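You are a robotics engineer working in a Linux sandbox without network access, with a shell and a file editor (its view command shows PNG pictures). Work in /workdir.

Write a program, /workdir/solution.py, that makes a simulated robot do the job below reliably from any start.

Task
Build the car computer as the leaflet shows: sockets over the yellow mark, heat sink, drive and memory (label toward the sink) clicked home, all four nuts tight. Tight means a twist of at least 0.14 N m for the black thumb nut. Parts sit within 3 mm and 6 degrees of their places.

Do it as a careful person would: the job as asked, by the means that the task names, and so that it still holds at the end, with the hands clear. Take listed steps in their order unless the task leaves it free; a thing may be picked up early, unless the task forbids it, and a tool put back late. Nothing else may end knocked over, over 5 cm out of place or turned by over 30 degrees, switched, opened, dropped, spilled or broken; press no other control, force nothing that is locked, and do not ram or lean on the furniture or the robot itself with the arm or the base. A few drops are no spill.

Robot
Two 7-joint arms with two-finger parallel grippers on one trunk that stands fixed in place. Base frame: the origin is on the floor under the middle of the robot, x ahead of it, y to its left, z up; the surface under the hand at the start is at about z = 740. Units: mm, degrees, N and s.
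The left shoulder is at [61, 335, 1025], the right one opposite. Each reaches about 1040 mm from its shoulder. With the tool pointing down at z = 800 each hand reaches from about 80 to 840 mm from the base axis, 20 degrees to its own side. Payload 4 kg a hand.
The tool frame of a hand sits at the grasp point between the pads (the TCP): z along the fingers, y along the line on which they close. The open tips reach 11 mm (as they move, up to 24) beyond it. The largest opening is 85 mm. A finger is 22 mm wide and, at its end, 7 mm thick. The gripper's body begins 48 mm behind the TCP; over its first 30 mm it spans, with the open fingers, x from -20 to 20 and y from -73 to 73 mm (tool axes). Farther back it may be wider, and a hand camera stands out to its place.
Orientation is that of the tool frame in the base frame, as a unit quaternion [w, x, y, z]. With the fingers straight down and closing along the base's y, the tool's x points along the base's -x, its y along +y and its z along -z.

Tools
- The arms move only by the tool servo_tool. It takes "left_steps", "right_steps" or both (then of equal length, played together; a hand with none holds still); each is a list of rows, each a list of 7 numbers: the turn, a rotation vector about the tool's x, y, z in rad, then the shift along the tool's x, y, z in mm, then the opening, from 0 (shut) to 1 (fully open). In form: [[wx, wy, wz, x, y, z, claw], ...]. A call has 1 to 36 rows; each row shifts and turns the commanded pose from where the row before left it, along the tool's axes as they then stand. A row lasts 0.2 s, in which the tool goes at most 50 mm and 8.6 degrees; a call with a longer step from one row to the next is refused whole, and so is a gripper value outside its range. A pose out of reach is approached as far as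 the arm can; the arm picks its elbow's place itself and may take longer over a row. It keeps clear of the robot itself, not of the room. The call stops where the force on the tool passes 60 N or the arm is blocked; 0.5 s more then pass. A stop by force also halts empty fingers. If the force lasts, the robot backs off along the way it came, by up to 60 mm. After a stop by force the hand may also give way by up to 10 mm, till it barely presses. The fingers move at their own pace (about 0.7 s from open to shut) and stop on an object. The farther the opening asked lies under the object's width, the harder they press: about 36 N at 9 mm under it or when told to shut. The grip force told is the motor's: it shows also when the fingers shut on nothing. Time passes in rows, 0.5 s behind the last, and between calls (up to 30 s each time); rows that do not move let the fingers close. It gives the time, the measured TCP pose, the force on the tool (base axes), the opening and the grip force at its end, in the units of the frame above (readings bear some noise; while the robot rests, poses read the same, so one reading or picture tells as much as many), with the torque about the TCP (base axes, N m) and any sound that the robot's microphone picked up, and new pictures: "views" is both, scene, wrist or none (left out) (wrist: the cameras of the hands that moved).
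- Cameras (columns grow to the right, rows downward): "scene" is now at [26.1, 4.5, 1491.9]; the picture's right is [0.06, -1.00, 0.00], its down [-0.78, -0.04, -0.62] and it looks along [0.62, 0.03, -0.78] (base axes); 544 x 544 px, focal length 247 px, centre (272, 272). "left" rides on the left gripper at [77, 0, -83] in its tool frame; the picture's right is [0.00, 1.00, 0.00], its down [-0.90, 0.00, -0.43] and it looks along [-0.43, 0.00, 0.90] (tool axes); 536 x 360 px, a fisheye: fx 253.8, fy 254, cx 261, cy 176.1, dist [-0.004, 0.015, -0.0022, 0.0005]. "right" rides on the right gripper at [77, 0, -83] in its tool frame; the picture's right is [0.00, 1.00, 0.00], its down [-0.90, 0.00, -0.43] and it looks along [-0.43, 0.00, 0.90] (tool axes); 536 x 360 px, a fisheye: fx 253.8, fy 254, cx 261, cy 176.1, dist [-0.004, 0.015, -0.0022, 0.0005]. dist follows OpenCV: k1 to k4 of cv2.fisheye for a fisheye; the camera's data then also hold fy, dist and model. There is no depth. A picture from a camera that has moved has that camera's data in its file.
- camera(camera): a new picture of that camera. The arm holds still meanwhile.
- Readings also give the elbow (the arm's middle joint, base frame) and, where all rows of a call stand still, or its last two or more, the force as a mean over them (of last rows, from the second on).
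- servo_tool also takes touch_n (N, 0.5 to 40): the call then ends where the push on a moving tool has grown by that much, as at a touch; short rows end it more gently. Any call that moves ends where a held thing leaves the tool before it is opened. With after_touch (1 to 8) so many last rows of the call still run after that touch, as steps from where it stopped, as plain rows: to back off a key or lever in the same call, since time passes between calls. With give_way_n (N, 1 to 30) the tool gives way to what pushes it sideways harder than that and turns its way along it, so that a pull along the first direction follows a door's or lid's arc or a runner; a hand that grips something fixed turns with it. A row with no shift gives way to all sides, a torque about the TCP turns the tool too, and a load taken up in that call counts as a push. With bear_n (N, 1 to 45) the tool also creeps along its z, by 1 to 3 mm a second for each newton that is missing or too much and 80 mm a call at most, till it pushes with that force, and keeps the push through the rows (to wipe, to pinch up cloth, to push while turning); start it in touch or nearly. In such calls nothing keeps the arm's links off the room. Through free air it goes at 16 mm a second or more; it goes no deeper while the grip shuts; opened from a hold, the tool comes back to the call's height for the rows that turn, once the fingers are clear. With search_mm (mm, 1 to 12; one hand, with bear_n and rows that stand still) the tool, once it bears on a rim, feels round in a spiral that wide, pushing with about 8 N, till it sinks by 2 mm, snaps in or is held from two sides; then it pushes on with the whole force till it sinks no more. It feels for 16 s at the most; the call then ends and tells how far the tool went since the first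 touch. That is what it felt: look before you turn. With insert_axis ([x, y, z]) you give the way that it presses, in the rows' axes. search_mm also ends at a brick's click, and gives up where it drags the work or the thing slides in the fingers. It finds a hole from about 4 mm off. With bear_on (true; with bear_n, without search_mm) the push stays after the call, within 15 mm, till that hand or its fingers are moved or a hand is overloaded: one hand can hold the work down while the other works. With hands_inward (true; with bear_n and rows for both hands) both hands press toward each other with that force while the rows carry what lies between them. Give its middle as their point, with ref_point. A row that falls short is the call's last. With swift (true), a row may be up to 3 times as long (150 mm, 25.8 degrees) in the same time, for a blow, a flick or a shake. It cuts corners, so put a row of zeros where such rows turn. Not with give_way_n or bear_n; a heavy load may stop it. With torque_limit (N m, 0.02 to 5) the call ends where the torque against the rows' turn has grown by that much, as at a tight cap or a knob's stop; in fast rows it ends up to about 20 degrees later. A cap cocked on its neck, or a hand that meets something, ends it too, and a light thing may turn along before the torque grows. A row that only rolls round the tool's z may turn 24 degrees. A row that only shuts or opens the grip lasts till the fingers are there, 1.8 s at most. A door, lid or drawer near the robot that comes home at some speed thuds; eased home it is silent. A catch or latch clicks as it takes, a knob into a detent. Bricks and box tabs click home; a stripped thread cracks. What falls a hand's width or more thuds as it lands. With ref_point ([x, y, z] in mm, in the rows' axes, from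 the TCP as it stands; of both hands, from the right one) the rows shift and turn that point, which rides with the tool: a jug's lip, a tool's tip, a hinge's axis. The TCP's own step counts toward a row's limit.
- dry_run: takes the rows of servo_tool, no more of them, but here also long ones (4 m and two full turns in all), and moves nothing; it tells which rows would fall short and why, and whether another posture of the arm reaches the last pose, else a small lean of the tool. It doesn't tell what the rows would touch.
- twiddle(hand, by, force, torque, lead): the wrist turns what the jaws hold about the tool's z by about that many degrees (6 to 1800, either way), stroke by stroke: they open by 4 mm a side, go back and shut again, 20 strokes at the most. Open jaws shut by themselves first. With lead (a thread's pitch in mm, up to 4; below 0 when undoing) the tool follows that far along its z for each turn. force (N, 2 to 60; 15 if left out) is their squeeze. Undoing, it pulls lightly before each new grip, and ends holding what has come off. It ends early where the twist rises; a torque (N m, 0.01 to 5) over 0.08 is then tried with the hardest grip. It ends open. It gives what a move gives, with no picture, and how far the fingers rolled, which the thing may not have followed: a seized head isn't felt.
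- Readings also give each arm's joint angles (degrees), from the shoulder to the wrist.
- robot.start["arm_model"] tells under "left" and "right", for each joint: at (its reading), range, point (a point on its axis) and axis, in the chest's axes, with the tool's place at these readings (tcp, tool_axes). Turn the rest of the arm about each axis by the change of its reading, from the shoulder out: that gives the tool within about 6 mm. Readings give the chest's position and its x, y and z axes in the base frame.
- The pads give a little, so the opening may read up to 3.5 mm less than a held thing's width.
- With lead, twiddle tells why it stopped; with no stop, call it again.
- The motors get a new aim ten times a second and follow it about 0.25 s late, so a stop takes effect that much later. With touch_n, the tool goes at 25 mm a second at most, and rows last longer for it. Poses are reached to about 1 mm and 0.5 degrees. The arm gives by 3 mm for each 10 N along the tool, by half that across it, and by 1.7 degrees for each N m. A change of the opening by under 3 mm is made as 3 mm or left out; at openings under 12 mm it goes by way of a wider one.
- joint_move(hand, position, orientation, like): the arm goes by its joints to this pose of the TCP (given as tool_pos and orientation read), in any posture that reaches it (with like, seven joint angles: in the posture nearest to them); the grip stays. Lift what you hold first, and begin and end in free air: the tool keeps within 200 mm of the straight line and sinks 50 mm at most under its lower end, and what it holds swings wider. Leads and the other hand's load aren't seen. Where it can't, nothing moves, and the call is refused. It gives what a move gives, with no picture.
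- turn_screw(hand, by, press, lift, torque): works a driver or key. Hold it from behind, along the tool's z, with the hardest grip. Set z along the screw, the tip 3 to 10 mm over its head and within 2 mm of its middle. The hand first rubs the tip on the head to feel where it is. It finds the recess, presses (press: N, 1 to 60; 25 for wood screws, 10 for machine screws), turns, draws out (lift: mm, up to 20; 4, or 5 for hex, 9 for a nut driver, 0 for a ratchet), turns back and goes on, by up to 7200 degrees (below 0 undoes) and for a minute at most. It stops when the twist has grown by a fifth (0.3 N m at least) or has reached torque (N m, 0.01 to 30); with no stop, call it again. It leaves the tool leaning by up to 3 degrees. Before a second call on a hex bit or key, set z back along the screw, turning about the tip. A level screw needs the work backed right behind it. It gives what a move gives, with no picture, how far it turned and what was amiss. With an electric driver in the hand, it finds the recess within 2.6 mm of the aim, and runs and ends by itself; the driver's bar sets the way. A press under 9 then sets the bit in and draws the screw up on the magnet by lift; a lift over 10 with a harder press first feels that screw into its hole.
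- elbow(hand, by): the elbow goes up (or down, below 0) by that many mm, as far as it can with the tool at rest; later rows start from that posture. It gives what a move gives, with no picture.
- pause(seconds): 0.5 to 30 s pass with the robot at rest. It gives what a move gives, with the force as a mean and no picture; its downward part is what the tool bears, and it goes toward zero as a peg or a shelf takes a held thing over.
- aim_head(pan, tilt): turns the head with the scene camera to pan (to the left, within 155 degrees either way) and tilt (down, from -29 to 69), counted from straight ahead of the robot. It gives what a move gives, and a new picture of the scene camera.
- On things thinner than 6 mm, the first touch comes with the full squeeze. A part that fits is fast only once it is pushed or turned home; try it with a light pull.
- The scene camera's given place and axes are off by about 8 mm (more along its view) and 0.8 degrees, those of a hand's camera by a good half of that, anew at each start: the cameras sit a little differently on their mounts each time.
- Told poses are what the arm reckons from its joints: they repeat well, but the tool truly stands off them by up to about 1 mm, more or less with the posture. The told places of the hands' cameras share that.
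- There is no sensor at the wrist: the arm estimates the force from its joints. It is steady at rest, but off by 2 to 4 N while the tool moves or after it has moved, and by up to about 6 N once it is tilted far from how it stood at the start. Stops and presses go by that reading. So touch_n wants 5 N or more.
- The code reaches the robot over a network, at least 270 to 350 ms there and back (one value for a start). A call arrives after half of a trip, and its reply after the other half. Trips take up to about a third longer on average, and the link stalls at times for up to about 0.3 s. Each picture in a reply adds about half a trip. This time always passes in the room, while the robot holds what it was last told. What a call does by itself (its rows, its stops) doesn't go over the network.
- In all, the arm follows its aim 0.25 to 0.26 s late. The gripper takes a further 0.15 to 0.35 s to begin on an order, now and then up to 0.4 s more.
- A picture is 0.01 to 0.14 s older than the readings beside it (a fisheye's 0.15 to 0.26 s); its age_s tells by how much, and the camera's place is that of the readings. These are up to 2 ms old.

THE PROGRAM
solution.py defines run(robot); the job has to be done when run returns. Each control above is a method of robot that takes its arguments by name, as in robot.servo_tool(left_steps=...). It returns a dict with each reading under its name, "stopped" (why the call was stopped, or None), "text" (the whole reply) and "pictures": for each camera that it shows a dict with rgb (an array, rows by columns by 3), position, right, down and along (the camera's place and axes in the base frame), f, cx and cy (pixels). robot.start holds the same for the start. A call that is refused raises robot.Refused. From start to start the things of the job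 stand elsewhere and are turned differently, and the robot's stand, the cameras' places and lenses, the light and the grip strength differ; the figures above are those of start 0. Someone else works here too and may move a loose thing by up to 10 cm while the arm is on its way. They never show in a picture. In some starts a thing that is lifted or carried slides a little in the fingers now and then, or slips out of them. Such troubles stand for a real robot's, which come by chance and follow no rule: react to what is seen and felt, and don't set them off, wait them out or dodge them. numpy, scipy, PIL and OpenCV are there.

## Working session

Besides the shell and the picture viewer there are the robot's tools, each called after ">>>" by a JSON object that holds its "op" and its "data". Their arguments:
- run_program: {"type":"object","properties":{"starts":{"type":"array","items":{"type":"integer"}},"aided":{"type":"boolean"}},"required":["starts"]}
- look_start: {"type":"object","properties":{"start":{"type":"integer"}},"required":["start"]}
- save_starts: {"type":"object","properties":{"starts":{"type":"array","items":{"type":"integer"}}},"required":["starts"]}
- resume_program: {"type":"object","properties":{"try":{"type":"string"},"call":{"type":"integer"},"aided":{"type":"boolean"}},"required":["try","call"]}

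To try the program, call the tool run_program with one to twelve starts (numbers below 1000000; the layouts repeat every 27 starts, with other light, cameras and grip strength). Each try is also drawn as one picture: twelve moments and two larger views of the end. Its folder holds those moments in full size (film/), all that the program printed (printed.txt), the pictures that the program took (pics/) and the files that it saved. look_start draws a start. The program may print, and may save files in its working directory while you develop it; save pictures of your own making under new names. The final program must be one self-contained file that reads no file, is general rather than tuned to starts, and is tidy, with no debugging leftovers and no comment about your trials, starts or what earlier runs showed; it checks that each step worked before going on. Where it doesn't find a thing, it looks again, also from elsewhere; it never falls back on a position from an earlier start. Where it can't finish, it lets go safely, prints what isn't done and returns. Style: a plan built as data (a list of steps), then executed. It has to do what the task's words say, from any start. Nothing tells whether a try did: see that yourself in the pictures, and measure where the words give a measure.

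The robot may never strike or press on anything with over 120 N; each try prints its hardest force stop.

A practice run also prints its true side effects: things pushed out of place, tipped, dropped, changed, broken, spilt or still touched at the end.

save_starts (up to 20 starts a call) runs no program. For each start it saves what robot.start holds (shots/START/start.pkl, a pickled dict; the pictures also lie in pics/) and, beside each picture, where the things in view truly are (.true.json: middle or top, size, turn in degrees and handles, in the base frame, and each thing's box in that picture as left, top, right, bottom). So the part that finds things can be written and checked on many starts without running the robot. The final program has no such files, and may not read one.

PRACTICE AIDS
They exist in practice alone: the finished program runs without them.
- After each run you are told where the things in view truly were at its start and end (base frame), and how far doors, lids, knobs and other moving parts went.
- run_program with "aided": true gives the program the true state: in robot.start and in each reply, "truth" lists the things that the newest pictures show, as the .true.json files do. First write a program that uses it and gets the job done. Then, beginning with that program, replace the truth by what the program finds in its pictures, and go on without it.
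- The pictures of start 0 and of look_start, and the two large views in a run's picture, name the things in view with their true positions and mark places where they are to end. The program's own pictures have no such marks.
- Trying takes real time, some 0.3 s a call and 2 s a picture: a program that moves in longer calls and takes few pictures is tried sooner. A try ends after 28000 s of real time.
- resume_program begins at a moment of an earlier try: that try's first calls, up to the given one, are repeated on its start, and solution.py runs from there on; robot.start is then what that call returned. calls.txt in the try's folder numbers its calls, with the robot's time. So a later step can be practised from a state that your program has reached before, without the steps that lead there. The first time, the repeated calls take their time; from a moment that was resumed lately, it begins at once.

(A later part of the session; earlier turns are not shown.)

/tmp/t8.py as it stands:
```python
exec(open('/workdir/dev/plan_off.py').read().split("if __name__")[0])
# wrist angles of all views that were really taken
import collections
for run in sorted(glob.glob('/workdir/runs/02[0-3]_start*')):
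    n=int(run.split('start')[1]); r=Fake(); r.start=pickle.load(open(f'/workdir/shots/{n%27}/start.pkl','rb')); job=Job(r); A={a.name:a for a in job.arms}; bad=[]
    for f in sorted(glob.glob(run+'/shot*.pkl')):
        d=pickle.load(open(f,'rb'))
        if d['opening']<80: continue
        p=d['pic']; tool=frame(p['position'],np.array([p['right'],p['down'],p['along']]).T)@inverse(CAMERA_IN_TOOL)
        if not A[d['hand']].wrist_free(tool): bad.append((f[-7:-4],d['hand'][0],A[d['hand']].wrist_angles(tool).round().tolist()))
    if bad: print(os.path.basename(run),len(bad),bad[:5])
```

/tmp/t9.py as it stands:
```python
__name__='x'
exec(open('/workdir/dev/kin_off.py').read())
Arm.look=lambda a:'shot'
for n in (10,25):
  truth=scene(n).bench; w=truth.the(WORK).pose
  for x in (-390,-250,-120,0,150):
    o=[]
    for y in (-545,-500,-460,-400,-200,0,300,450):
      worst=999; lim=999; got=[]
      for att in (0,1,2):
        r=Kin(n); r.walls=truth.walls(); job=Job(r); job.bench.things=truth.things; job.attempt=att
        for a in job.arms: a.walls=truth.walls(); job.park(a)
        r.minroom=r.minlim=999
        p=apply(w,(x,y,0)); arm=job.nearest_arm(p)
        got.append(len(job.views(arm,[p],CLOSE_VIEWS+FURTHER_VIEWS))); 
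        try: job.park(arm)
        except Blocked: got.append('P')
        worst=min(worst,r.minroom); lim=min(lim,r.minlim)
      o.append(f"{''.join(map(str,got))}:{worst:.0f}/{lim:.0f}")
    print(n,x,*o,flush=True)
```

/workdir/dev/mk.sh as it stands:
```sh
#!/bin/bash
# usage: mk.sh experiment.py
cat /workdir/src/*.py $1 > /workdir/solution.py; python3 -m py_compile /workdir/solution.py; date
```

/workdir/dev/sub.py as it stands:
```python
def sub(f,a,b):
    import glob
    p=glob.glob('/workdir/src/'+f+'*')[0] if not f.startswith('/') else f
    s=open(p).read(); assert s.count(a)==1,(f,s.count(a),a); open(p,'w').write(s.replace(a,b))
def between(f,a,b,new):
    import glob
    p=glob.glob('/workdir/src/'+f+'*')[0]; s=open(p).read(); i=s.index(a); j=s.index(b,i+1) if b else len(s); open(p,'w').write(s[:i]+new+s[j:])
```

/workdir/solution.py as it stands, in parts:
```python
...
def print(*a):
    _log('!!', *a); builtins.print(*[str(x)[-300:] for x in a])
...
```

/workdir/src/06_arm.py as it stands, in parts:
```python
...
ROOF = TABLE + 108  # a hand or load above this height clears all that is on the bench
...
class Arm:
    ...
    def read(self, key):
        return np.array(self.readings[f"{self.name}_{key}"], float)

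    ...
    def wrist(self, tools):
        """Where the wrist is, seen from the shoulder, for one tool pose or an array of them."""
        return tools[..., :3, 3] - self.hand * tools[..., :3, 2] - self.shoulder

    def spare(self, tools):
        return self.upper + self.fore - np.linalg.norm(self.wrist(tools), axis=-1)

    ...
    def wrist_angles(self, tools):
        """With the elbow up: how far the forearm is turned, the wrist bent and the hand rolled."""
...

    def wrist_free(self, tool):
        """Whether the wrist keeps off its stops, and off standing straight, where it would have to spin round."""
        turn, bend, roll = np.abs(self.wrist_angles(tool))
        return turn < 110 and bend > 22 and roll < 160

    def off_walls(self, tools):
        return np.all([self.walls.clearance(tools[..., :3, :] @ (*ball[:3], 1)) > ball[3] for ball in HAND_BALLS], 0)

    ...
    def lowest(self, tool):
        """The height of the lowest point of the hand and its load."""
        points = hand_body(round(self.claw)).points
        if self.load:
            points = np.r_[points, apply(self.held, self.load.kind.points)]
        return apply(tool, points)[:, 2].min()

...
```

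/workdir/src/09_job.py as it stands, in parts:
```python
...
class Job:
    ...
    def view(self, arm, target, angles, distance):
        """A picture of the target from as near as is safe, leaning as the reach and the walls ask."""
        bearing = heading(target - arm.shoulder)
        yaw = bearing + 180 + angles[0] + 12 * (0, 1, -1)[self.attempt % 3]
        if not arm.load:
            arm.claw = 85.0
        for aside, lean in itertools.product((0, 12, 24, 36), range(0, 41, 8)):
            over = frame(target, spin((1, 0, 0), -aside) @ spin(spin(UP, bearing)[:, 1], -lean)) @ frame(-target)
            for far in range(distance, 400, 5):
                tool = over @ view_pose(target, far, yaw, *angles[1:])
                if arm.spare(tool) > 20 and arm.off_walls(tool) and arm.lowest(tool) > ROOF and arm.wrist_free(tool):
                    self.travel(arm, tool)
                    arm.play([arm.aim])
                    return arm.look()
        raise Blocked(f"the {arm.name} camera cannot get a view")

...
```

```bash
cd /workdir; cat > /tmp/e5.py <<'E'
exec(open('/workdir/dev/sub.py').read())
between('06','    def wrist_free','    def off_walls','''    def at_ease(self, tool):
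        """Whether the joints keep off their stops and the wrist off standing straight, where it would spin round."""
        turn, bend, roll = np.abs(self.wrist_angles(tool))
        return self.spare(tool) > 20 and np.linalg.norm(self.wrist(tool)) > 300 and turn < 110 and bend > 22 and roll < 160

''')
sub('06','''        return self.spare(tool) > 20 and np.linalg.norm(self.wrist(tool)) > 300 and turn < 110 and bend > 22 and roll < 160
''','''        span = np.linalg.norm(self.wrist(tool))
        return self.spare(tool) > 20 and span > 300 and turn < 110 and bend > 22 and roll < 160
''')
sub('09','if arm.spare(tool) > 20 and arm.off_walls(tool) and arm.lowest(tool) > ROOF and arm.wrist_free(tool):','if arm.off_walls(tool) and arm.at_ease(tool) and arm.lowest(tool) > ROOF:')
sub('09','itertools.product((0, 12, 24, 36), range(0, 41, 8))','itertools.product((0, 12, 24, 36), (0, 8, 16, 24, 32, 40, -12, -24))')
E
python3 /tmp/e5.py; sed -i 's/wrist_free/at_ease/' /tmp/t8.py; python3 /tmp/t8.py | cut -c1-200 & time timeout 550 python3 /tmp/t9.py; wait
```

```text
020_start12 1 [('118', 'l', [78.0, 20.0, 60.0])]
023_start131 3 [('013', 'r', [9.0, 93.0, 65.0]), ('016', 'r', [16.0, 92.0, -43.0]), ('017', 'r', [9.0, 93.0, -65.0])]
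023_start29 2 [('021', 'l', [15.0, 99.0, 40.0]), ('023', 'l', [15.0, 99.0, -40.0])]
023_start45 1 [('098', 'r', [0.0, 20.0, -0.0])]
023_start64 1 [('253', 'r', [29.0, 16.0, -7.0])]
023_start82 2 [('021', 'l', [18.0, 85.0, 45.0]), ('023', 'l', [18.0, 85.0, -45.0])]
10 -390 444:48/9 555:36/10 555:42/8 555:64/8 555:94/10 555:625/16 555:747/9 555:761/9
10 -250 545:53/10 555:40/14 555:23/13 555:51/16 555:87/21 555:605/34 555:728/16 555:741/19
10 -120 445:40/24 555:41/19 555:21/34 555:47/39 555:88/42 555:596/42 555:666/38 555:650/42
10 0 445:44/25 555:39/26 555:28/28 555:52/38 555:90/34 555:533/32 555:565/38 555:550/34
10 150 444:48/43 555:43/41 555:29/36 555:60/42 555:96/42 555:526/43 555:511/42 555:520/42
25 -390 544:124/9 555:115/10 555:27/5 555:177/6 555:116/9 555:212/10 555:821/9 555:842/9
25 -250 555:155/10 555:64/9 555:124/10 555:157/12 555:213/10 555:208/21 555:744/10 555:717/10
25 -120 555:122/17 555:130/13 555:116/24 555:149/33 555:211/30 555:210/40 555:649/31 555:626/29
25 0 555:126/30 555:104/26 555:116/32 555:149/42 555:213/42 555:213/38 555:553/39 555:541/38
25 150 545:140/39 555:109/14 555:122/42 555:152/36 555:200/34 555:225/42 555:463/34 555:459/32
real	2m26.617s
user	2m23.532s
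sys	0m2.254s
```

```bash
cd /workdir; (timeout 560 python3 dev/kin_off.py $(seq 0 13) > /tmp/k1.txt 2>&1 & timeout 560 python3 dev/kin_off.py $(seq 14 26) 52 > /tmp/k2.txt 2>&1; wait); cat /tmp/k[12].txt | cut -c1-220
```

```text
0 room 28 (finding the parts) lim 3 j6 39 elbow 1185 rows 1674 swings 2 [] missed [] []
1 room 150 (spacer 2) lim 3 j6 38 elbow 1111 rows 2170 swings 2 [] missed [] []
2 room 46 (finding the parts) lim 2 j6 25 elbow 1207 rows 1734 swings 4 [] missed [] []
3 room 26 (spacer 4) lim 3 j6 25 elbow 1180 rows 1883 swings 9 [] missed [] []
4 room 67 (nut 4) lim 16 j6 25 elbow 1136 rows 1982 swings 3 [] missed [] []
5 room 22 (nut 2) lim 3 j6 25 elbow 1135 rows 1998 swings 3 [] missed [] []
6 room 20 (nut 2) lim 3 j6 32 elbow 1204 rows 1743 swings 3 [] missed [] []
7 room 62 (finding the parts) lim 19 j6 27 elbow 1197 rows 1649 swings 1 [] missed [] []
8 room 36 (nut 4) lim 2 j6 26 elbow 1175 rows 1822 swings 3 [] missed [] []
9 room 24 (spacer 4) lim 2 j6 26 elbow 1153 rows 1824 swings 5 [] missed [] []
10 room 61 (finding the parts) lim 3 j6 27 elbow 1064 rows 2016 swings 4 [] missed [] []
11 room 72 (nut 4) lim 2 j6 32 elbow 1172 rows 1757 swings 4 [] missed [] []
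12 room 49 (finding the parts) lim 3 j6 38 elbow 1186 rows 1637 swings 3 [] missed [] []
13 room 62 (finding the parts) lim 14 j6 38 elbow 1155 rows 1831 swings 3 [] missed [] []
14 room 95 (nut 3) lim 3 j6 30 elbow 1184 rows 1852 swings 3 [] missed [] []
15 room 56 (finding the parts) lim 17 j6 22 elbow 1202 rows 1836 swings 1 [] missed [] []
16 room 66 (finding the parts) lim 3 j6 25 elbow 1177 rows 1651 swings 1 [] missed [] []
17 room 59 (spacer 2) lim 3 j6 39 elbow 1158 rows 1898 swings 6 [] missed [] []
18 room 42 (spacer 2) lim 2 j6 31 elbow 1186 rows 1775 swings 4 [] missed [] []
19 room 27 (nut 2) lim 3 j6 35 elbow 1179 rows 1796 swings 5 [] missed [] []
20 room 25 (nut 4) lim 3 j6 27 elbow 1175 rows 1951 swings 8 [] missed [] []
21 room 52 (spacer 4) lim 3 j6 24 elbow 1122 rows 1909 swings 4 [] missed [] []
22 room 38 (spacer 4) lim 3 j6 32 elbow 1134 rows 1854 swings 2 [] missed [] []
23 room 82 (nut 1) lim 2 j6 32 elbow 1161 rows 2149 swings 5 [] missed [] []
24 room 26 (nut 3) lim 3 j6 25 elbow 1199 rows 1683 swings 5 [] missed [] []
25 room 210 (spacer 1) lim 3 j6 35 elbow 1069 rows 2078 swings 4 [] missed [] []
26 room 104 (finding the parts) lim 3 j6 29 elbow 1127 rows 1977 swings 5 [] missed [] []
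52 room 152 (nut 4) lim 3 j6 24 elbow 1112 rows 2076 swings 4 [] missed [] []
```

```bash
cd /workdir; cat src/02_shapes*; dev/mk.sh; awk 'length>120{print FILENAME": "FNR": "length}' solution.py; python3 - <<'E'
import ast,re,collections
src=open('/workdir/solution.py').read(); T=ast.parse(src)
names=collections.Counter(re.findall(r'[A-Za-z_]\w*',re.sub(r'""".*?"""|#.*','',src,flags=re.S if False else 0)))
for n in ast.walk(T):
    if isinstance(n,(ast.FunctionDef,ast.ClassDef)) and names[n.name]<2: print('unused def',n.name)
    if isinstance(n,ast.FunctionDef):
        used={x.id for x in ast.walk(n) if isinstance(x,ast.Name) and isinstance(x.ctx,ast.Load)}
        for a in n.args.args+n.args.kwonlyargs:
            if a.arg not in used and a.arg!='self': print('unused arg',n.name,a.arg)
        for x in ast.walk(n):
            if isinstance(x,ast.Name) and isinstance(x.ctx,ast.Store) and x.id not in used and x.id!='_': print('unused var',n.name,x.id)
    if isinstance(n,ast.Attribute) and isinstance(n.ctx,ast.Store) and not any(isinstance(m,ast.Attribute) and m.attr==n.attr and isinstance(m.ctx,ast.Load) for m in ast.walk(T)): print('unused attr',n.attr)
for n in T.body:
    if isinstance(n,ast.Assign):
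        for x in ast.walk(n.targets[0]):
            if isinstance(x,ast.Name) and names[x.id]<2: print('unused const',x.id)
E
grep -n "on_level\|fit_widely\|calibrate(\|free_spots\|ALL_ROUND\|ON_FACES" solution.py
```

```text
# ---------------------------------------------------------------- shapes

# How the log of (red, green, blue) changes on stepping onto a thing of each colour.
TINTS = {
    "dark": (-0.33, -0.33, -0.33), "light": (0.33, 0.33, 0.33), "green": (-0.8, 1.0, -0.2),
    "brass": (0.5, 0.5, -1.0), "red": (1.0, -0.6, -0.4), "blue": (-1.0, 0.0, 0.8),
    "dark blue": (-0.9, -0.1, 0.4), "not blue": (0.1, -0.3, -0.7), "not green": (0.8, -1.0, 0.2),
    "any": (0.0, 0.0, 0.0),
}


def steps_along(length, pitch=2.0):
    count = max(3, min(24, int(length / pitch)))
    return (np.arange(count) + 0.5) / count


class Box:
    """A block between two corners. With no height it is a rectangular mark on a top face."""

    def __init__(self, low, high, tint=None):
        self.low, self.high, self.tint = np.array(low, float), np.array(high, float), tint

    def outline(self, eye):
        """Points, tangents and inward directions of the outline as seen from eye."""
        bounds, middle, found = (self.low, self.high), (self.low + self.high) / 2, []
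        faces = (eye < self.low, eye > self.high)
        if self.low[2] == self.high[2] and not faces[1][2]:
            return found
        for k in range(3):
            i, j, length = (k + 1) % 3, (k + 2) % 3, self.high[k] - self.low[k]
            for a, b in ((0, 0), (0, 1), (1, 0), (1, 1)):
                front_i = faces[a][i] and (self.low[2] < self.high[2] or i == 2)
                front_j = faces[b][j] and (self.low[2] < self.high[2] or j == 2)
                if length < 2.5 or front_i == front_j:
                    continue
                share = steps_along(length)
                points = np.tile(middle, (len(share), 1))
                points[:, i], points[:, j] = bounds[a][i], bounds[b][j]
                points[:, k] = self.low[k] + 0.6 + share * (length - 1.2)
                inward = middle - points
                inward[:, k] = 0
                found.append((points, np.tile(np.eye(3)[k], (len(share), 1)), unit(inward)))
        return found

    def blocks(self, eye, points, margin):
        """Whether the block, grown by margin, lies between eye and each point."""
        ray = points - eye
        ray[np.abs(ray) < 1e-9] = 1e-9
        a, b = (self.low - margin - eye) / ray, (self.high + margin - eye) / ray
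        enter, leave = np.minimum(a, b).max(1), np.maximum(a, b).min(1)
        return (enter < leave) & (enter < 1) & (leave > 0) & (self.high[2] > self.low[2])

    def corners(self):
        return np.array([(x, y, z) for x in (self.low[0], self.high[0])
                         for y in (self.low[1], self.high[1]) for z in (self.low[2], self.high[2])])

    def skeleton(self):
        """Points along all edges."""
        corners = self.corners()
        return np.concatenate([np.linspace(corners[a], corners[a | bit], 2 + int(math.dist(*corners[[a, a | bit]]) / 4))
                               for a in range(8) for bit in (1, 2, 4) if not a & bit])

    def distance(self, points):
        beyond = np.maximum(self.low - points, points - self.high)
        return np.linalg.norm(np.maximum(beyond, 0), axis=1) + np.minimum(beyond.max(1), 0)


class Rod:
    """An upright cylinder. With no height it is a round mark or a hole's rim on a top face."""

    def __init__(self, x, y, radius, z0, z1, tint=None):
        self.middle, self.radius, self.z0, self.z1, self.tint = np.array([x, y], float), radius, z0, z1, tint

    def ring(self, z, count):
        angle = np.arange(count) * 2 * math.pi / count
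        outward = np.c_[np.cos(angle), np.sin(angle), np.zeros(count)]
        return np.r_[self.middle, z] + self.radius * outward, outward

    def outline(self, eye):
        found, centre = [], np.r_[self.middle, (self.z0 + self.z1) / 2]
        for z, cap_seen in ((self.z1, eye[2] > self.z1), (self.z0, eye[2] < self.z0)):
            points, outward = self.ring(z, 32 if self.radius > 5 else 20)
            if self.z0 == self.z1:
                return [(points, np.cross(UP, outward), -outward)] if cap_seen else []
            keep = (((eye - points) * outward).sum(1) > 0) != cap_seen
            found.append((points[keep], np.cross(UP, outward[keep]), unit(centre - points[keep])))
        away = eye[:2] - self.middle
        if np.hypot(*away) > 1.5 * self.radius and self.z1 - self.z0 > 3:
            half = math.acos(self.radius / np.hypot(*away))
            z = self.z0 + steps_along(self.z1 - self.z0) * (self.z1 - self.z0)
            for angle in (math.atan2(away[1], away[0]) + half, math.atan2(away[1], away[0]) - half):
                outward = np.tile([math.cos(angle), math.sin(angle), 0.0], (len(z), 1))
                points = np.c_[np.tile(self.middle, (len(z), 1)), z] + self.radius * outward
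                found.append((points, np.tile(UP, (len(z), 1)), -outward))
        return found

    def blocks(self, eye, points, margin):
        ray, start = points - eye, eye[:2] - self.middle
        ray[np.abs(ray) < 1e-9] = 1e-9
        a, b = (ray[:, :2] ** 2).sum(1), ray[:, :2] @ start
        square = b * b - a * (start @ start - (self.radius + margin) ** 2)
        root = np.sqrt(np.maximum(square, 0))
        low, high = (self.z0 - margin - eye[2]) / ray[:, 2], (self.z1 + margin - eye[2]) / ray[:, 2]
        enter = np.maximum((-b - root) / a, np.minimum(low, high))
        leave = np.minimum((-b + root) / a, np.maximum(low, high))
        return (square > 0) & (enter < leave) & (enter < 1) & (leave > 0) & (self.z1 > self.z0)

    def corners(self):
        return np.r_[self.ring(self.z0, 16)[0], self.ring(self.z1, 16)[0]]

    def skeleton(self):
        count = 2 + int((self.z1 - self.z0) / max(self.radius, 5))
        return np.concatenate([self.ring(z, 16 if self.radius > 3 else 4)[0]
                               for z in np.linspace(self.z0, self.z1, count)])

    def distance(self, points):
        beyond = np.c_[np.hypot(*(points[:, :2] - self.middle).T) - self.radius,
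                       np.maximum(self.z0 - points[:, 2], points[:, 2] - self.z1)]
        return np.linalg.norm(np.maximum(beyond, 0), axis=1) + np.minimum(beyond.max(1), 0)


def hidden(solids, pose, eye, points, margin):
    """Which points the solids at this pose hide from the eye (all in the base frame)."""
    back = inverse(pose)
    eye, points = apply(back, eye), apply(back, points)
    blocked = np.zeros(len(points), bool)
    for solid in solids:
        blocked |= solid.blocks(eye, points, margin)
    return blocked


def corners_of(solids):
    return np.concatenate([solid.corners() for solid in solids])


def tip_reach(opening):
    """How far the finger tips reach beyond the TCP at this opening."""
    return math.sqrt(57.15 ** 2 - (opening / 2 - 5.4) ** 2) - 32.7


def finger_solids(opening):
    """The gripper's body, links and pads in its tool frame."""
    half, tip = opening / 2, tip_reach(opening)
    solids = [Box((-20, -48, -80), (20, 48, -48))]
    for side in (1, -1):
        for width, inner, outer, z0, z1 in ((11, half, half + 7.5, tip - 38, tip),
                                            (8, half + 5, half + 14, tip - 38, tip - 12),
                                            (14, half + 1, half + 32, tip - 58, tip - 36),
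                                            (20, min(half, 14), max(half + 31, 62), -80, tip - 52)):
            y0, y1 = sorted((side * inner, side * outer))
            solids.append(Box((-width, y0, z0), (width, y1, z1)))
    return solids


class Body:
    """Solids together with points along their edges, for distances between bodies."""

    def __init__(self, solids):
        self.solids, self.points = solids, np.concatenate([solid.skeleton() for solid in solids])
        self.corners, self.bounds = corners_of(solids), Box(self.points.min(0), self.points.max(0))

    def distance(self, points):
        return np.min([solid.distance(points) for solid in self.solids], axis=0)

    def nearest(self, points, most):
        """The least distance of the points, or `most` if that is less."""
        points = points[self.bounds.distance(points) < most]
        return min(most, self.distance(points).min()) if len(points) else most

    def apart(self, other, offset, most):
        """The distance to another body whose pose in this one's frame is offset."""
        most = self.nearest(apply(offset, other.points), most)
        return other.nearest(apply(inverse(offset), self.points), most)


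@functools.lru_cache(maxsize=None)
def hand_body(opening):
    """The fingers with the wrist and the camera."""
    return Body([*finger_solids(opening), Rod(0, 0, 46, -320, -78), Box((40, -48, -112), (101, 48, -76))])


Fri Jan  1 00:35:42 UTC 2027
unused def on_level
unused var search score
unused var search score
unused arg look_round step
unused arg lay_base step
358:    def on_level(self, pixels, z):
450:def fit_widely(solids, guess, shots, slack, covers=(), pivot=None, good=0.9):
462:def calibrate(things, shots):
601:ALL_ROUND, UPRIGHT, ON_FACES = range(0, 360, 10), rolled(0), turns([90], ways=[90, 270])
616:            turns([0, 7], ALL_ROUND),
648:            spun(UPRIGHT, 10), spun(ON_FACES, 10, [0, 17]), ON_FACES,
656:             turns([0], range(-90, 90, 10)), spun(ON_FACES[:1], 12, [0, 20]) + spun(rolled(90), 12),
657:             ON_FACES + ON_SIDES, top_grasps((0, 0, 27), 8, [90, 270], [0, 12], [19]),
930:    best = max(best, judged(*fit_widely(kind.solids, best.pose, shots, slack, covers, good=0.85)),
1450:    def free_spots(self, thing, count, spacing, margin):
1586:        spots = self.bench.free_spots(thing, 20, 70, 15)
1999:            (base.pose,), share = calibrate([(BASE.solids, base.pose)], views)
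```

```bash
cd /workdir && wc -l src/* solution.py && grep -n "on_level" -r src dev | head && grep -n "fingers rolled" -B8 -A12 src/*.py | head -80 && cat dev/mk.sh
```

```text
    21 src/00_head.py
    92 src/01_geom.py
   181 src/02_shapes.py
   185 src/03_vision.py
   196 src/04_parts.py
   262 src/05_search.py
   350 src/06_arm.py
   178 src/07_bench.py
   171 src/08_planner.py
   444 src/09_job.py
  2080 solution.py
  4160 total
src/03_vision.py:64:    def on_level(self, pixels, z):
src/09_job.py-328-        home = apply(self.bench.place(step.seat), NUT.grasps[0].pose[:3, 3])
src/09_job.py-329-        if math.dist(arm.pose[:3, 3], home) > 12:
src/09_job.py-330-            self.stand_over(arm, home + 10 * UP, 22.0 + SLACK_OPEN)
src/09_job.py-331-        for _ in range(8):
src/09_job.py-332-            height = max(4.2 - THREAD_PITCH * self.rolled / 360, 0)
src/09_job.py-333-            arm.settle(frame(home + height * UP, swing(arm.pose[:3, 2], -UP) @ arm.pose[:3, :3]))
src/09_job.py-334-            reply = arm.call("twiddle", hand=arm.name, by=900, lead=THREAD_PITCH, torque=NUT_TORQUE)
src/09_job.py-335-            arm.claw = arm.opening
src/09_job.py:336:            turned = float(re.search(r"fingers rolled: (-?[\d.]+)", reply["text"]).group(1))
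src/09_job.py-337-            self.rolled += turned
src/09_job.py-338-            if arm.opening < 20:
src/09_job.py-339-                raise Trouble("the nut came off its stud")
src/09_job.py-340-            if "torque" in (reply["stopped"] or "") and turned < 45:
src/09_job.py-341-                break
src/09_job.py-342-        else:
src/09_job.py-343-            raise Trouble("the nut does not get tight")
src/09_job.py-344-        arm.move(raised(arm.pose, 25), speed=10)
src/09_job.py-345-        if self.rolled < 1500:
src/09_job.py-346-            self.inspect(arm, step)
src/09_job.py-347-
src/09_job.py-348-    # ---- the steps
#!/bin/bash
# usage: mk.sh experiment.py
cat /workdir/src/*.py $1 > /workdir/solution.py; python3 -m py_compile /workdir/solution.py; date
```

```bash
cd /workdir && cat src/00_head.py src/01_geom.py src/02_shapes.py src/03_vision.py
```

```text
"""Builds the car computer: finds the parts with the hand cameras, fits them in the leaflet's order."""
import contextlib
import functools
import itertools
import math
import re
from collections import namedtuple

import cv2
import numpy as np
from scipy.spatial.transform import Rotation


class Trouble(Exception):
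    """Something did not go as it should."""


class Blocked(Trouble):
    """A hand could not get to where it was sent."""


# ---------------------------------------------------------------- geometry

UP = np.array([0.0, 0.0, 1.0])


def unit(v):
    v = np.asarray(v, float)
    return v / np.maximum(np.linalg.norm(v, axis=-1, keepdims=True), 1e-9)


def wrap(angle):
    return (angle + 180.0) % 360.0 - 180.0


def frame(at=(0, 0, 0), turn=None):
    """A 4 x 4 pose from a place and a rotation matrix."""
    pose = np.eye(4)
    pose[:3, 3] = at
    if turn is not None:
        pose[:3, :3] = turn
    return pose


def spin(axis, degrees):
    return cv2.Rodrigues(unit(axis) * math.radians(degrees))[0]


def rotation(vector):
    """The rotation matrix of a rotation vector in degrees."""
    return cv2.Rodrigues(np.radians(np.asarray(vector, float)))[0]


def rotation_vector(turn):
    return Rotation.from_matrix(turn).as_rotvec(degrees=True)


def swing(a, b):
    """The shortest rotation that takes direction a to direction b."""
    a, b = unit(a), unit(b)
    axis = np.cross(a, b)
    if np.linalg.norm(axis) < 1e-9:
        return np.eye(3) if a @ b > 0 else spin(np.cross(a, [0.6, 0.8, 0.0]), 180)
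    return spin(axis, angle_between(a, b))


def angle_between(a, b):
    return math.degrees(math.acos(np.clip(unit(a) @ unit(b), -1, 1)))


def inverse(pose):
    return np.linalg.inv(pose)


def apply(pose, points):
    return np.asarray(points, float) @ pose[:3, :3].T + pose[:3, 3]


def shifted(pose, by):
    return frame(pose[:3, 3] + by, pose[:3, :3])


def raised(pose, height):
    return shifted(pose, height * UP)


def nudged(pose, step):
    """The pose shifted by step[:3] and turned about its origin by step[3:], in its own axes."""
    return pose @ frame(step[:3], rotation(step[3:6]))


def heading(v):
    return math.degrees(math.atan2(v[1], v[0]))


def tilt_of(pose):
    return angle_between(pose[:3, 2], UP)


def flat(x, y, z, yaw):
    return frame((x, y, z), spin(UP, yaw))


def levelled(pose):
    return frame(pose[:3, 3], swing(pose[:3, 2], UP) @ pose[:3, :3])


def gap(a, b):
    """Distance and angle between two poses."""
    return (np.linalg.norm(a[:3, 3] - b[:3, 3]),
            np.linalg.norm(rotation_vector(a[:3, :3].T @ b[:3, :3])))


# ---------------------------------------------------------------- shapes

# How the log of (red, green, blue) changes on stepping onto a thing of each colour.
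TINTS = {
    "dark": (-0.33, -0.33, -0.33), "light": (0.33, 0.33, 0.33), "green": (-0.8, 1.0, -0.2),
    "brass": (0.5, 0.5, -1.0), "red": (1.0, -0.6, -0.4), "blue": (-1.0, 0.0, 0.8),
    "dark blue": (-0.9, -0.1, 0.4), "not blue": (0.1, -0.3, -0.7), "not green": (0.8, -1.0, 0.2),
    "any": (0.0, 0.0, 0.0),
}


def steps_along(length, pitch=2.0):
    count = max(3, min(24, int(length / pitch)))
    return (np.arange(count) + 0.5) / count


class Box:
    """A block between two corners. With no height it is a rectangular mark on a top face."""

    def __init__(self, low, high, tint=None):
        self.low, self.high, self.tint = np.array(low, float), np.array(high, float), tint

    def outline(self, eye):
        """Points, tangents and inward directions of the outline as seen from eye."""
        bounds, middle, found = (self.low, self.high), (self.low + self.high) / 2, []
        faces = (eye < self.low, eye > self.high)
        if self.low[2] == self.high[2] and not faces[1][2]:
            return found
        for k in range(3):
            i, j, length = (k + 1) % 3, (k + 2) % 3, self.high[k] - self.low[k]
            for a, b in ((0, 0), (0, 1), (1, 0), (1, 1)):
                front_i = faces[a][i] and (self.low[2] < self.high[2] or i == 2)
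                front_j = faces[b][j] and (self.low[2] < self.high[2] or j == 2)
                if length < 2.5 or front_i == front_j:
                    continue
                share = steps_along(length)
                points = np.tile(middle, (len(share), 1))
                points[:, i], points[:, j] = bounds[a][i], bounds[b][j]
                points[:, k] = self.low[k] + 0.6 + share * (length - 1.2)
                inward = middle - points
                inward[:, k] = 0
                found.append((points, np.tile(np.eye(3)[k], (len(share), 1)), unit(inward)))
        return found

    def blocks(self, eye, points, margin):
        """Whether the block, grown by margin, lies between eye and each point."""
        ray = points - eye
        ray[np.abs(ray) < 1e-9] = 1e-9
        a, b = (self.low - margin - eye) / ray, (self.high + margin - eye) / ray
        enter, leave = np.minimum(a, b).max(1), np.maximum(a, b).min(1)
        return (enter < leave) & (enter < 1) & (leave > 0) & (self.high[2] > self.low[2])

    def corners(self):
        return np.array([(x, y, z) for x in (self.low[0], self.high[0])
                         for y in (self.low[1], self.high[1]) for z in (self.low[2], self.high[2])])

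    def skeleton(self):
        """Points along all edges."""
        corners = self.corners()
        return np.concatenate([np.linspace(corners[a], corners[a | bit], 2 + int(math.dist(*corners[[a, a | bit]]) / 4))
                               for a in range(8) for bit in (1, 2, 4) if not a & bit])

    def distance(self, points):
        beyond = np.maximum(self.low - points, points - self.high)
        return np.linalg.norm(np.maximum(beyond, 0), axis=1) + np.minimum(beyond.max(1), 0)


class Rod:
    """An upright cylinder. With no height it is a round mark or a hole's rim on a top face."""

    def __init__(self, x, y, radius, z0, z1, tint=None):
        self.middle, self.radius, self.z0, self.z1, self.tint = np.array([x, y], float), radius, z0, z1, tint

    def ring(self, z, count):
        angle = np.arange(count) * 2 * math.pi / count
        outward = np.c_[np.cos(angle), np.sin(angle), np.zeros(count)]
        return np.r_[self.middle, z] + self.radius * outward, outward

    def outline(self, eye):
        found, centre = [], np.r_[self.middle, (self.z0 + self.z1) / 2]
        for z, cap_seen in ((self.z1, eye[2] > self.z1), (self.z0, eye[2] < self.z0)):
            points, outward = self.ring(z, 32 if self.radius > 5 else 20)
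            if self.z0 == self.z1:
                return [(points, np.cross(UP, outward), -outward)] if cap_seen else []
            keep = (((eye - points) * outward).sum(1) > 0) != cap_seen
            found.append((points[keep], np.cross(UP, outward[keep]), unit(centre - points[keep])))
        away = eye[:2] - self.middle
        if np.hypot(*away) > 1.5 * self.radius and self.z1 - self.z0 > 3:
            half = math.acos(self.radius / np.hypot(*away))
            z = self.z0 + steps_along(self.z1 - self.z0) * (self.z1 - self.z0)
            for angle in (math.atan2(away[1], away[0]) + half, math.atan2(away[1], away[0]) - half):
                outward = np.tile([math.cos(angle), math.sin(angle), 0.0], (len(z), 1))
                points = np.c_[np.tile(self.middle, (len(z), 1)), z] + self.radius * outward
                found.append((points, np.tile(UP, (len(z), 1)), -outward))
        return found

    def blocks(self, eye, points, margin):
        ray, start = points - eye, eye[:2] - self.middle
        ray[np.abs(ray) < 1e-9] = 1e-9
        a, b = (ray[:, :2] ** 2).sum(1), ray[:, :2] @ start
        square = b * b - a * (start @ start - (self.radius + margin) ** 2)
        root = np.sqrt(np.maximum(square, 0))
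        low, high = (self.z0 - margin - eye[2]) / ray[:, 2], (self.z1 + margin - eye[2]) / ray[:, 2]
        enter = np.maximum((-b - root) / a, np.minimum(low, high))
        leave = np.minimum((-b + root) / a, np.maximum(low, high))
        return (square > 0) & (enter < leave) & (enter < 1) & (leave > 0) & (self.z1 > self.z0)

    def corners(self):
        return np.r_[self.ring(self.z0, 16)[0], self.ring(self.z1, 16)[0]]

    def skeleton(self):
        count = 2 + int((self.z1 - self.z0) / max(self.radius, 5))
        return np.concatenate([self.ring(z, 16 if self.radius > 3 else 4)[0]
                               for z in np.linspace(self.z0, self.z1, count)])

    def distance(self, points):
        beyond = np.c_[np.hypot(*(points[:, :2] - self.middle).T) - self.radius,
                       np.maximum(self.z0 - points[:, 2], points[:, 2] - self.z1)]
        return np.linalg.norm(np.maximum(beyond, 0), axis=1) + np.minimum(beyond.max(1), 0)


def hidden(solids, pose, eye, points, margin):
    """Which points the solids at this pose hide from the eye (all in the base frame)."""
    back = inverse(pose)
    eye, points = apply(back, eye), apply(back, points)
    blocked = np.zeros(len(points), bool)
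    for solid in solids:
        blocked |= solid.blocks(eye, points, margin)
    return blocked


def corners_of(solids):
    return np.concatenate([solid.corners() for solid in solids])


def tip_reach(opening):
    """How far the finger tips reach beyond the TCP at this opening."""
    return math.sqrt(57.15 ** 2 - (opening / 2 - 5.4) ** 2) - 32.7


def finger_solids(opening):
    """The gripper's body, links and pads in its tool frame."""
    half, tip = opening / 2, tip_reach(opening)
    solids = [Box((-20, -48, -80), (20, 48, -48))]
    for side in (1, -1):
        for width, inner, outer, z0, z1 in ((11, half, half + 7.5, tip - 38, tip),
                                            (8, half + 5, half + 14, tip - 38, tip - 12),
                                            (14, half + 1, half + 32, tip - 58, tip - 36),
                                            (20, min(half, 14), max(half + 31, 62), -80, tip - 52)):
            y0, y1 = sorted((side * inner, side * outer))
            solids.append(Box((-width, y0, z0), (width, y1, z1)))
    return solids


class Body:
    """Solids together with points along their edges, for distances between bodies."""

    def __init__(self, solids):
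        self.solids, self.points = solids, np.concatenate([solid.skeleton() for solid in solids])
        self.corners, self.bounds = corners_of(solids), Box(self.points.min(0), self.points.max(0))

    def distance(self, points):
        return np.min([solid.distance(points) for solid in self.solids], axis=0)

    def nearest(self, points, most):
        """The least distance of the points, or `most` if that is less."""
        points = points[self.bounds.distance(points) < most]
        return min(most, self.distance(points).min()) if len(points) else most

    def apart(self, other, offset, most):
        """The distance to another body whose pose in this one's frame is offset."""
        most = self.nearest(apply(offset, other.points), most)
        return other.nearest(apply(inverse(offset), self.points), most)


@functools.lru_cache(maxsize=None)
def hand_body(opening):
    """The fingers with the wrist and the camera."""
    return Body([*finger_solids(opening), Rod(0, 0, 46, -320, -78), Box((40, -48, -112), (101, 48, -76))])


# ---------------------------------------------------------------- pictures and edge fitting

# The hand camera's nominal pose in the tool frame.
CAMERA_IN_TOOL = frame((77.0, 0.0, -82.5), spin((0, 1, 0), -25.5) @ spin(UP, 90))


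class Camera:
    """What is learnt about a hand camera: its mount's correction and how it renders grey."""

    def __init__(self):
        self.mount, self.correction = np.zeros(6), np.eye(4)
        self.grey = np.log([155.0, 148.0, 130.0])

    def remount(self, mount):
        self.mount, self.correction = np.array(mount), nudged(np.eye(4), mount)

    def balance(self, shots):
        """Takes the bright, nearly colourless pixels (the work board's) for grey."""
        logs = np.log(np.concatenate([shot.image[:200:3, 100:-100:3].reshape(-1, 3) for shot in shots]) + 4)
        logs = logs[logs[:, 1] > np.median(logs[:, 1]) - 0.2]
        for tolerance in (0.16, 0.08):
            offset = logs - self.grey
            neutral = np.abs(offset - offset[:, 1:2]).max(1) < tolerance
            if neutral.sum() > 500:
                self.grey = np.median(logs[neutral], axis=0)


class Shot:
    """A hand camera's picture."""

    def __init__(self, picture, camera, opening):
        u, _, vt = np.linalg.svd(np.array([picture["right"], picture["down"], picture["along"]]).T)
        self.told = frame(picture["position"], u @ vt)
        self.tool = self.told @ inverse(CAMERA_IN_TOOL)
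        self.camera = camera
        self.focus = np.array([picture["f"], picture["fy"]])
        self.centre = np.array([picture["cx"], picture["cy"]])
        self.lens = np.r_[picture["dist"][::-1], 1.0]
        self.image = cv2.GaussianBlur(np.asarray(picture["rgb"], np.float32), (0, 0), 0.6)
        self.covers = [(finger_solids(opening), self.tool)]

    @property
    def pose(self):
        return self.told @ self.camera.correction

    def pixels(self, local):
        """Where points given in the camera's frame show."""
        radius = np.maximum(np.hypot(local[..., 0], local[..., 1]), 1e-9)
        angle = np.arctan2(radius, local[..., 2])
        scale = angle * np.polyval(self.lens, angle * angle) / radius
        return local[..., :2] * scale[..., None] * self.focus + self.centre

    def project(self, points):
        return self.pixels(apply(inverse(self.pose), points))

    def rays(self, pixels):
        xy = (np.asarray(pixels, float) - self.centre) / self.focus
        radius = np.maximum(np.linalg.norm(xy, axis=-1, keepdims=True), 1e-9)
        angle = radius
        for _ in range(4):
            angle = radius / np.polyval(self.lens, angle * angle)
        return np.concatenate([xy / radius * np.sin(angle), np.cos(angle)], -1) @ self.pose[:3, :3].T

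    def on_level(self, pixels, z):
        """Where the rays of these pixels meet the level z."""
        rays, eye = self.rays(pixels), self.pose[:3, 3]
        return eye + rays * (z - eye[2]) / np.minimum(rays[..., 2:], -1e-3)

    def sees(self, points, covers=(), margin=2.0):
        """Which points lie in the picture and are not behind the gripper or another cover."""
        pixels = self.project(points)
        size = np.array(self.image.shape[1::-1])
        seen = ((pixels > 5) & (pixels < size - 6)).all(1) & (np.hypot(*(pixels - self.centre).T) < 255)
        for solids, pose in [*self.covers, *covers]:
            seen &= ~hidden(solids, pose, self.pose[:3, 3], points, margin)
        return seen


def sample(image, pixels):
    pixels = pixels.astype(np.float32)
    return cv2.remap(image, pixels[..., 0], pixels[..., 1], cv2.INTER_CUBIC, borderMode=cv2.BORDER_REPLICATE)


class Edges:
    """The picture's edges that lie nearest to a thing's outline at a guessed pose."""

    def __init__(self, shot, solids, pose, reach, covers=()):
        eye = shot.pose[:3, 3]
        pieces = [(*piece, np.tile(TINTS[solid.tint], (len(piece[0]), 1)))
                  for solid in solids if solid.tint for piece in solid.outline(apply(inverse(pose), eye))]
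        points, tangents, inward, tints = (np.concatenate(column) for column in zip(*pieces))
        world = apply(pose, points)
        keep = shot.sees(world, covers) & ~hidden(solids, pose, eye, world, -0.15)
        points, tangents, inward, tints = points[keep], tangents[keep], inward[keep], tints[keep]
        self.shot, self.expected = shot, len(points)
        self.points, self.pixels, self.normals = np.zeros((0, 3)), np.zeros((0, 2)), np.zeros((0, 2))
        if not len(points):
            return
        pixels = shot.project(world[keep])
        along = unit(shot.project(apply(pose, points + 0.1 * tangents)) - pixels)
        normals = along[:, ::-1] * (1, -1)
        normals *= np.sign(((shot.project(apply(pose, points + 0.1 * inward)) - pixels) * normals).sum(1))[:, None]
        offsets = np.arange(-reach - 2, reach + 2.01, 0.5)
        line = pixels[:, None] + offsets[:, None] * normals[:, None]
        colours = sum(sample(shot.image, line + k * along[:, None]) for k in (-0.8, 0, 0.8)) / 3
        slope = np.linalg.norm(colours[:, 4:-2] - colours[:, 2:-4], axis=2)
        logs = np.log(np.maximum(colours, 0) + 8)
        change = logs[:, 6:] - logs[:, :-6]
        score = np.where(tints.any(1)[:, None], (change * tints[:, None]).sum(2), np.abs(change).mean(2))
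        offsets = offsets[3:-3]
        peak = np.zeros(slope.shape, bool)
        peak[:, 1:-1] = (slope[:, 1:-1] >= slope[:, :-2]) & (slope[:, 1:-1] > slope[:, 2:])
        score = np.where(peak & (score > 0.07) & (slope > 2.5),
                         np.sqrt(np.abs(score) * slope) * np.exp(-0.5 * (offsets / (reach + 0.5)) ** 2), 0)
        rows = np.flatnonzero(score.max(1) > 0)
        best = score[rows].argmax(1)
        before, at, after = slope[rows, best - 1], slope[rows, best], slope[rows, best + 1]
        shift = offsets[best] + 0.25 * (before - after) / np.minimum(before - 2 * at + after, -1e-6)
        self.points, self.normals = points[rows], normals[rows]
        self.pixels = pixels[rows] + shift[:, None] * normals[rows]

    def misses(self, pose):
        """How many pixels the outline at this pose lies off each edge."""
        return ((self.shot.project(apply(pose, self.points)) - self.pixels) * self.normals).sum(1)


def solve(misses, start, prior, softness, rounds=3):
    """Robust Gauss-Newton: small misses(x) in pixels, against the pull of prior(x) in sigmas."""
    x, probes = np.array(start, float), np.eye(len(start)) * 1e-3
    for _ in range(rounds):
        miss, pull = misses(x), prior(x)
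        weight = 1 / (1 + (miss / softness) ** 2) / max(softness, 0.7) ** 2
        slopes = np.array([misses(x + probe) - miss for probe in probes]) / 1e-3
        pulls = np.array([prior(x + probe) - pull for probe in probes]) / 1e-3
        x -= np.linalg.solve((slopes * weight) @ slopes.T + pulls @ pulls.T + 1e-6 * np.eye(len(x)),
                             (slopes * weight) @ miss + pulls @ pull)
    return x


def fit(solids, guess, shots, slack, reaches=(6, 4, 2.5, 1.5, 1.5), covers=(), pivot=None, step=np.zeros(6)):
    """The pose that lays the solids' outlines on the pictures' edges, and the share that matches.

    slack: how far (mm and degrees) it may plausibly be off the guess, along and about the pivot frame's axes.
    """
    pivot = frame(apply(guess, corners_of(solids).mean(0))) if pivot is None else pivot
    local = inverse(pivot) @ guess
    for reach in reaches:
        edges = [Edges(shot, solids, nudged(pivot, step) @ local, reach, covers) for shot in shots]
        step = solve(lambda x: np.concatenate([e.misses(nudged(pivot, x) @ local) for e in edges]),
                     step, lambda x: x / slack, reach / 3)
    pose = nudged(pivot, step) @ local
    close = sum((np.abs(e.misses(pose)) < 0.9).sum() for e in edges)
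    return pose, close / max(sum(e.expected for e in edges), 25)


def fit_widely(solids, guess, shots, slack, covers=(), pivot=None, good=0.9):
    """As fit, but while the match is not good it starts afresh from other poses within the slack."""
    best = fit(solids, guess, shots, slack, (4, 2.5, 1.5, 1.5), covers, pivot)
    for step in np.random.default_rng(2).normal(0, 0.8, (16, 6)) * slack:
        if best[1] >= good:
            break
        other = fit(solids, guess, shots, slack, (4, 2.5, 1.5, 1.5), covers, pivot, step)
        if other[1] > best[1] + 0.03:
            best = other
    return best


def calibrate(things, shots):
    """Refines a camera's mount together with the (solids, pose) pairs that its shots show."""
    camera, poses = shots[0].camera, [pose for _, pose in things]
    slack = np.r_[4, 4, 4, 0.5, 0.5, 0.5, np.full(6 * len(poses), 50.0)]
    for reach in (12, 9, 6, 4, 3, 2, 1.5, 1.5):
        edges = [[Edges(shot, solids, pose, reach) for shot in shots] for (solids, _), pose in zip(things, poses)]

        def misses(x):
            camera.remount(x[:6])
            return np.concatenate([e.misses(nudged(pose, step))
                                   for pose, step, seen in zip(poses, x[6:].reshape(-1, 6), edges) for e in seen])

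        x = solve(misses, np.r_[camera.mount, np.zeros(6 * len(poses))], lambda x: x / slack, reach / 3)
        share = (np.abs(misses(x)) < 0.9).sum() / max(sum(e.expected for seen in edges for e in seen), 25)
        poses = [nudged(pose, step) for pose, step in zip(poses, x[6:].reshape(-1, 6))]
    return poses, share
```

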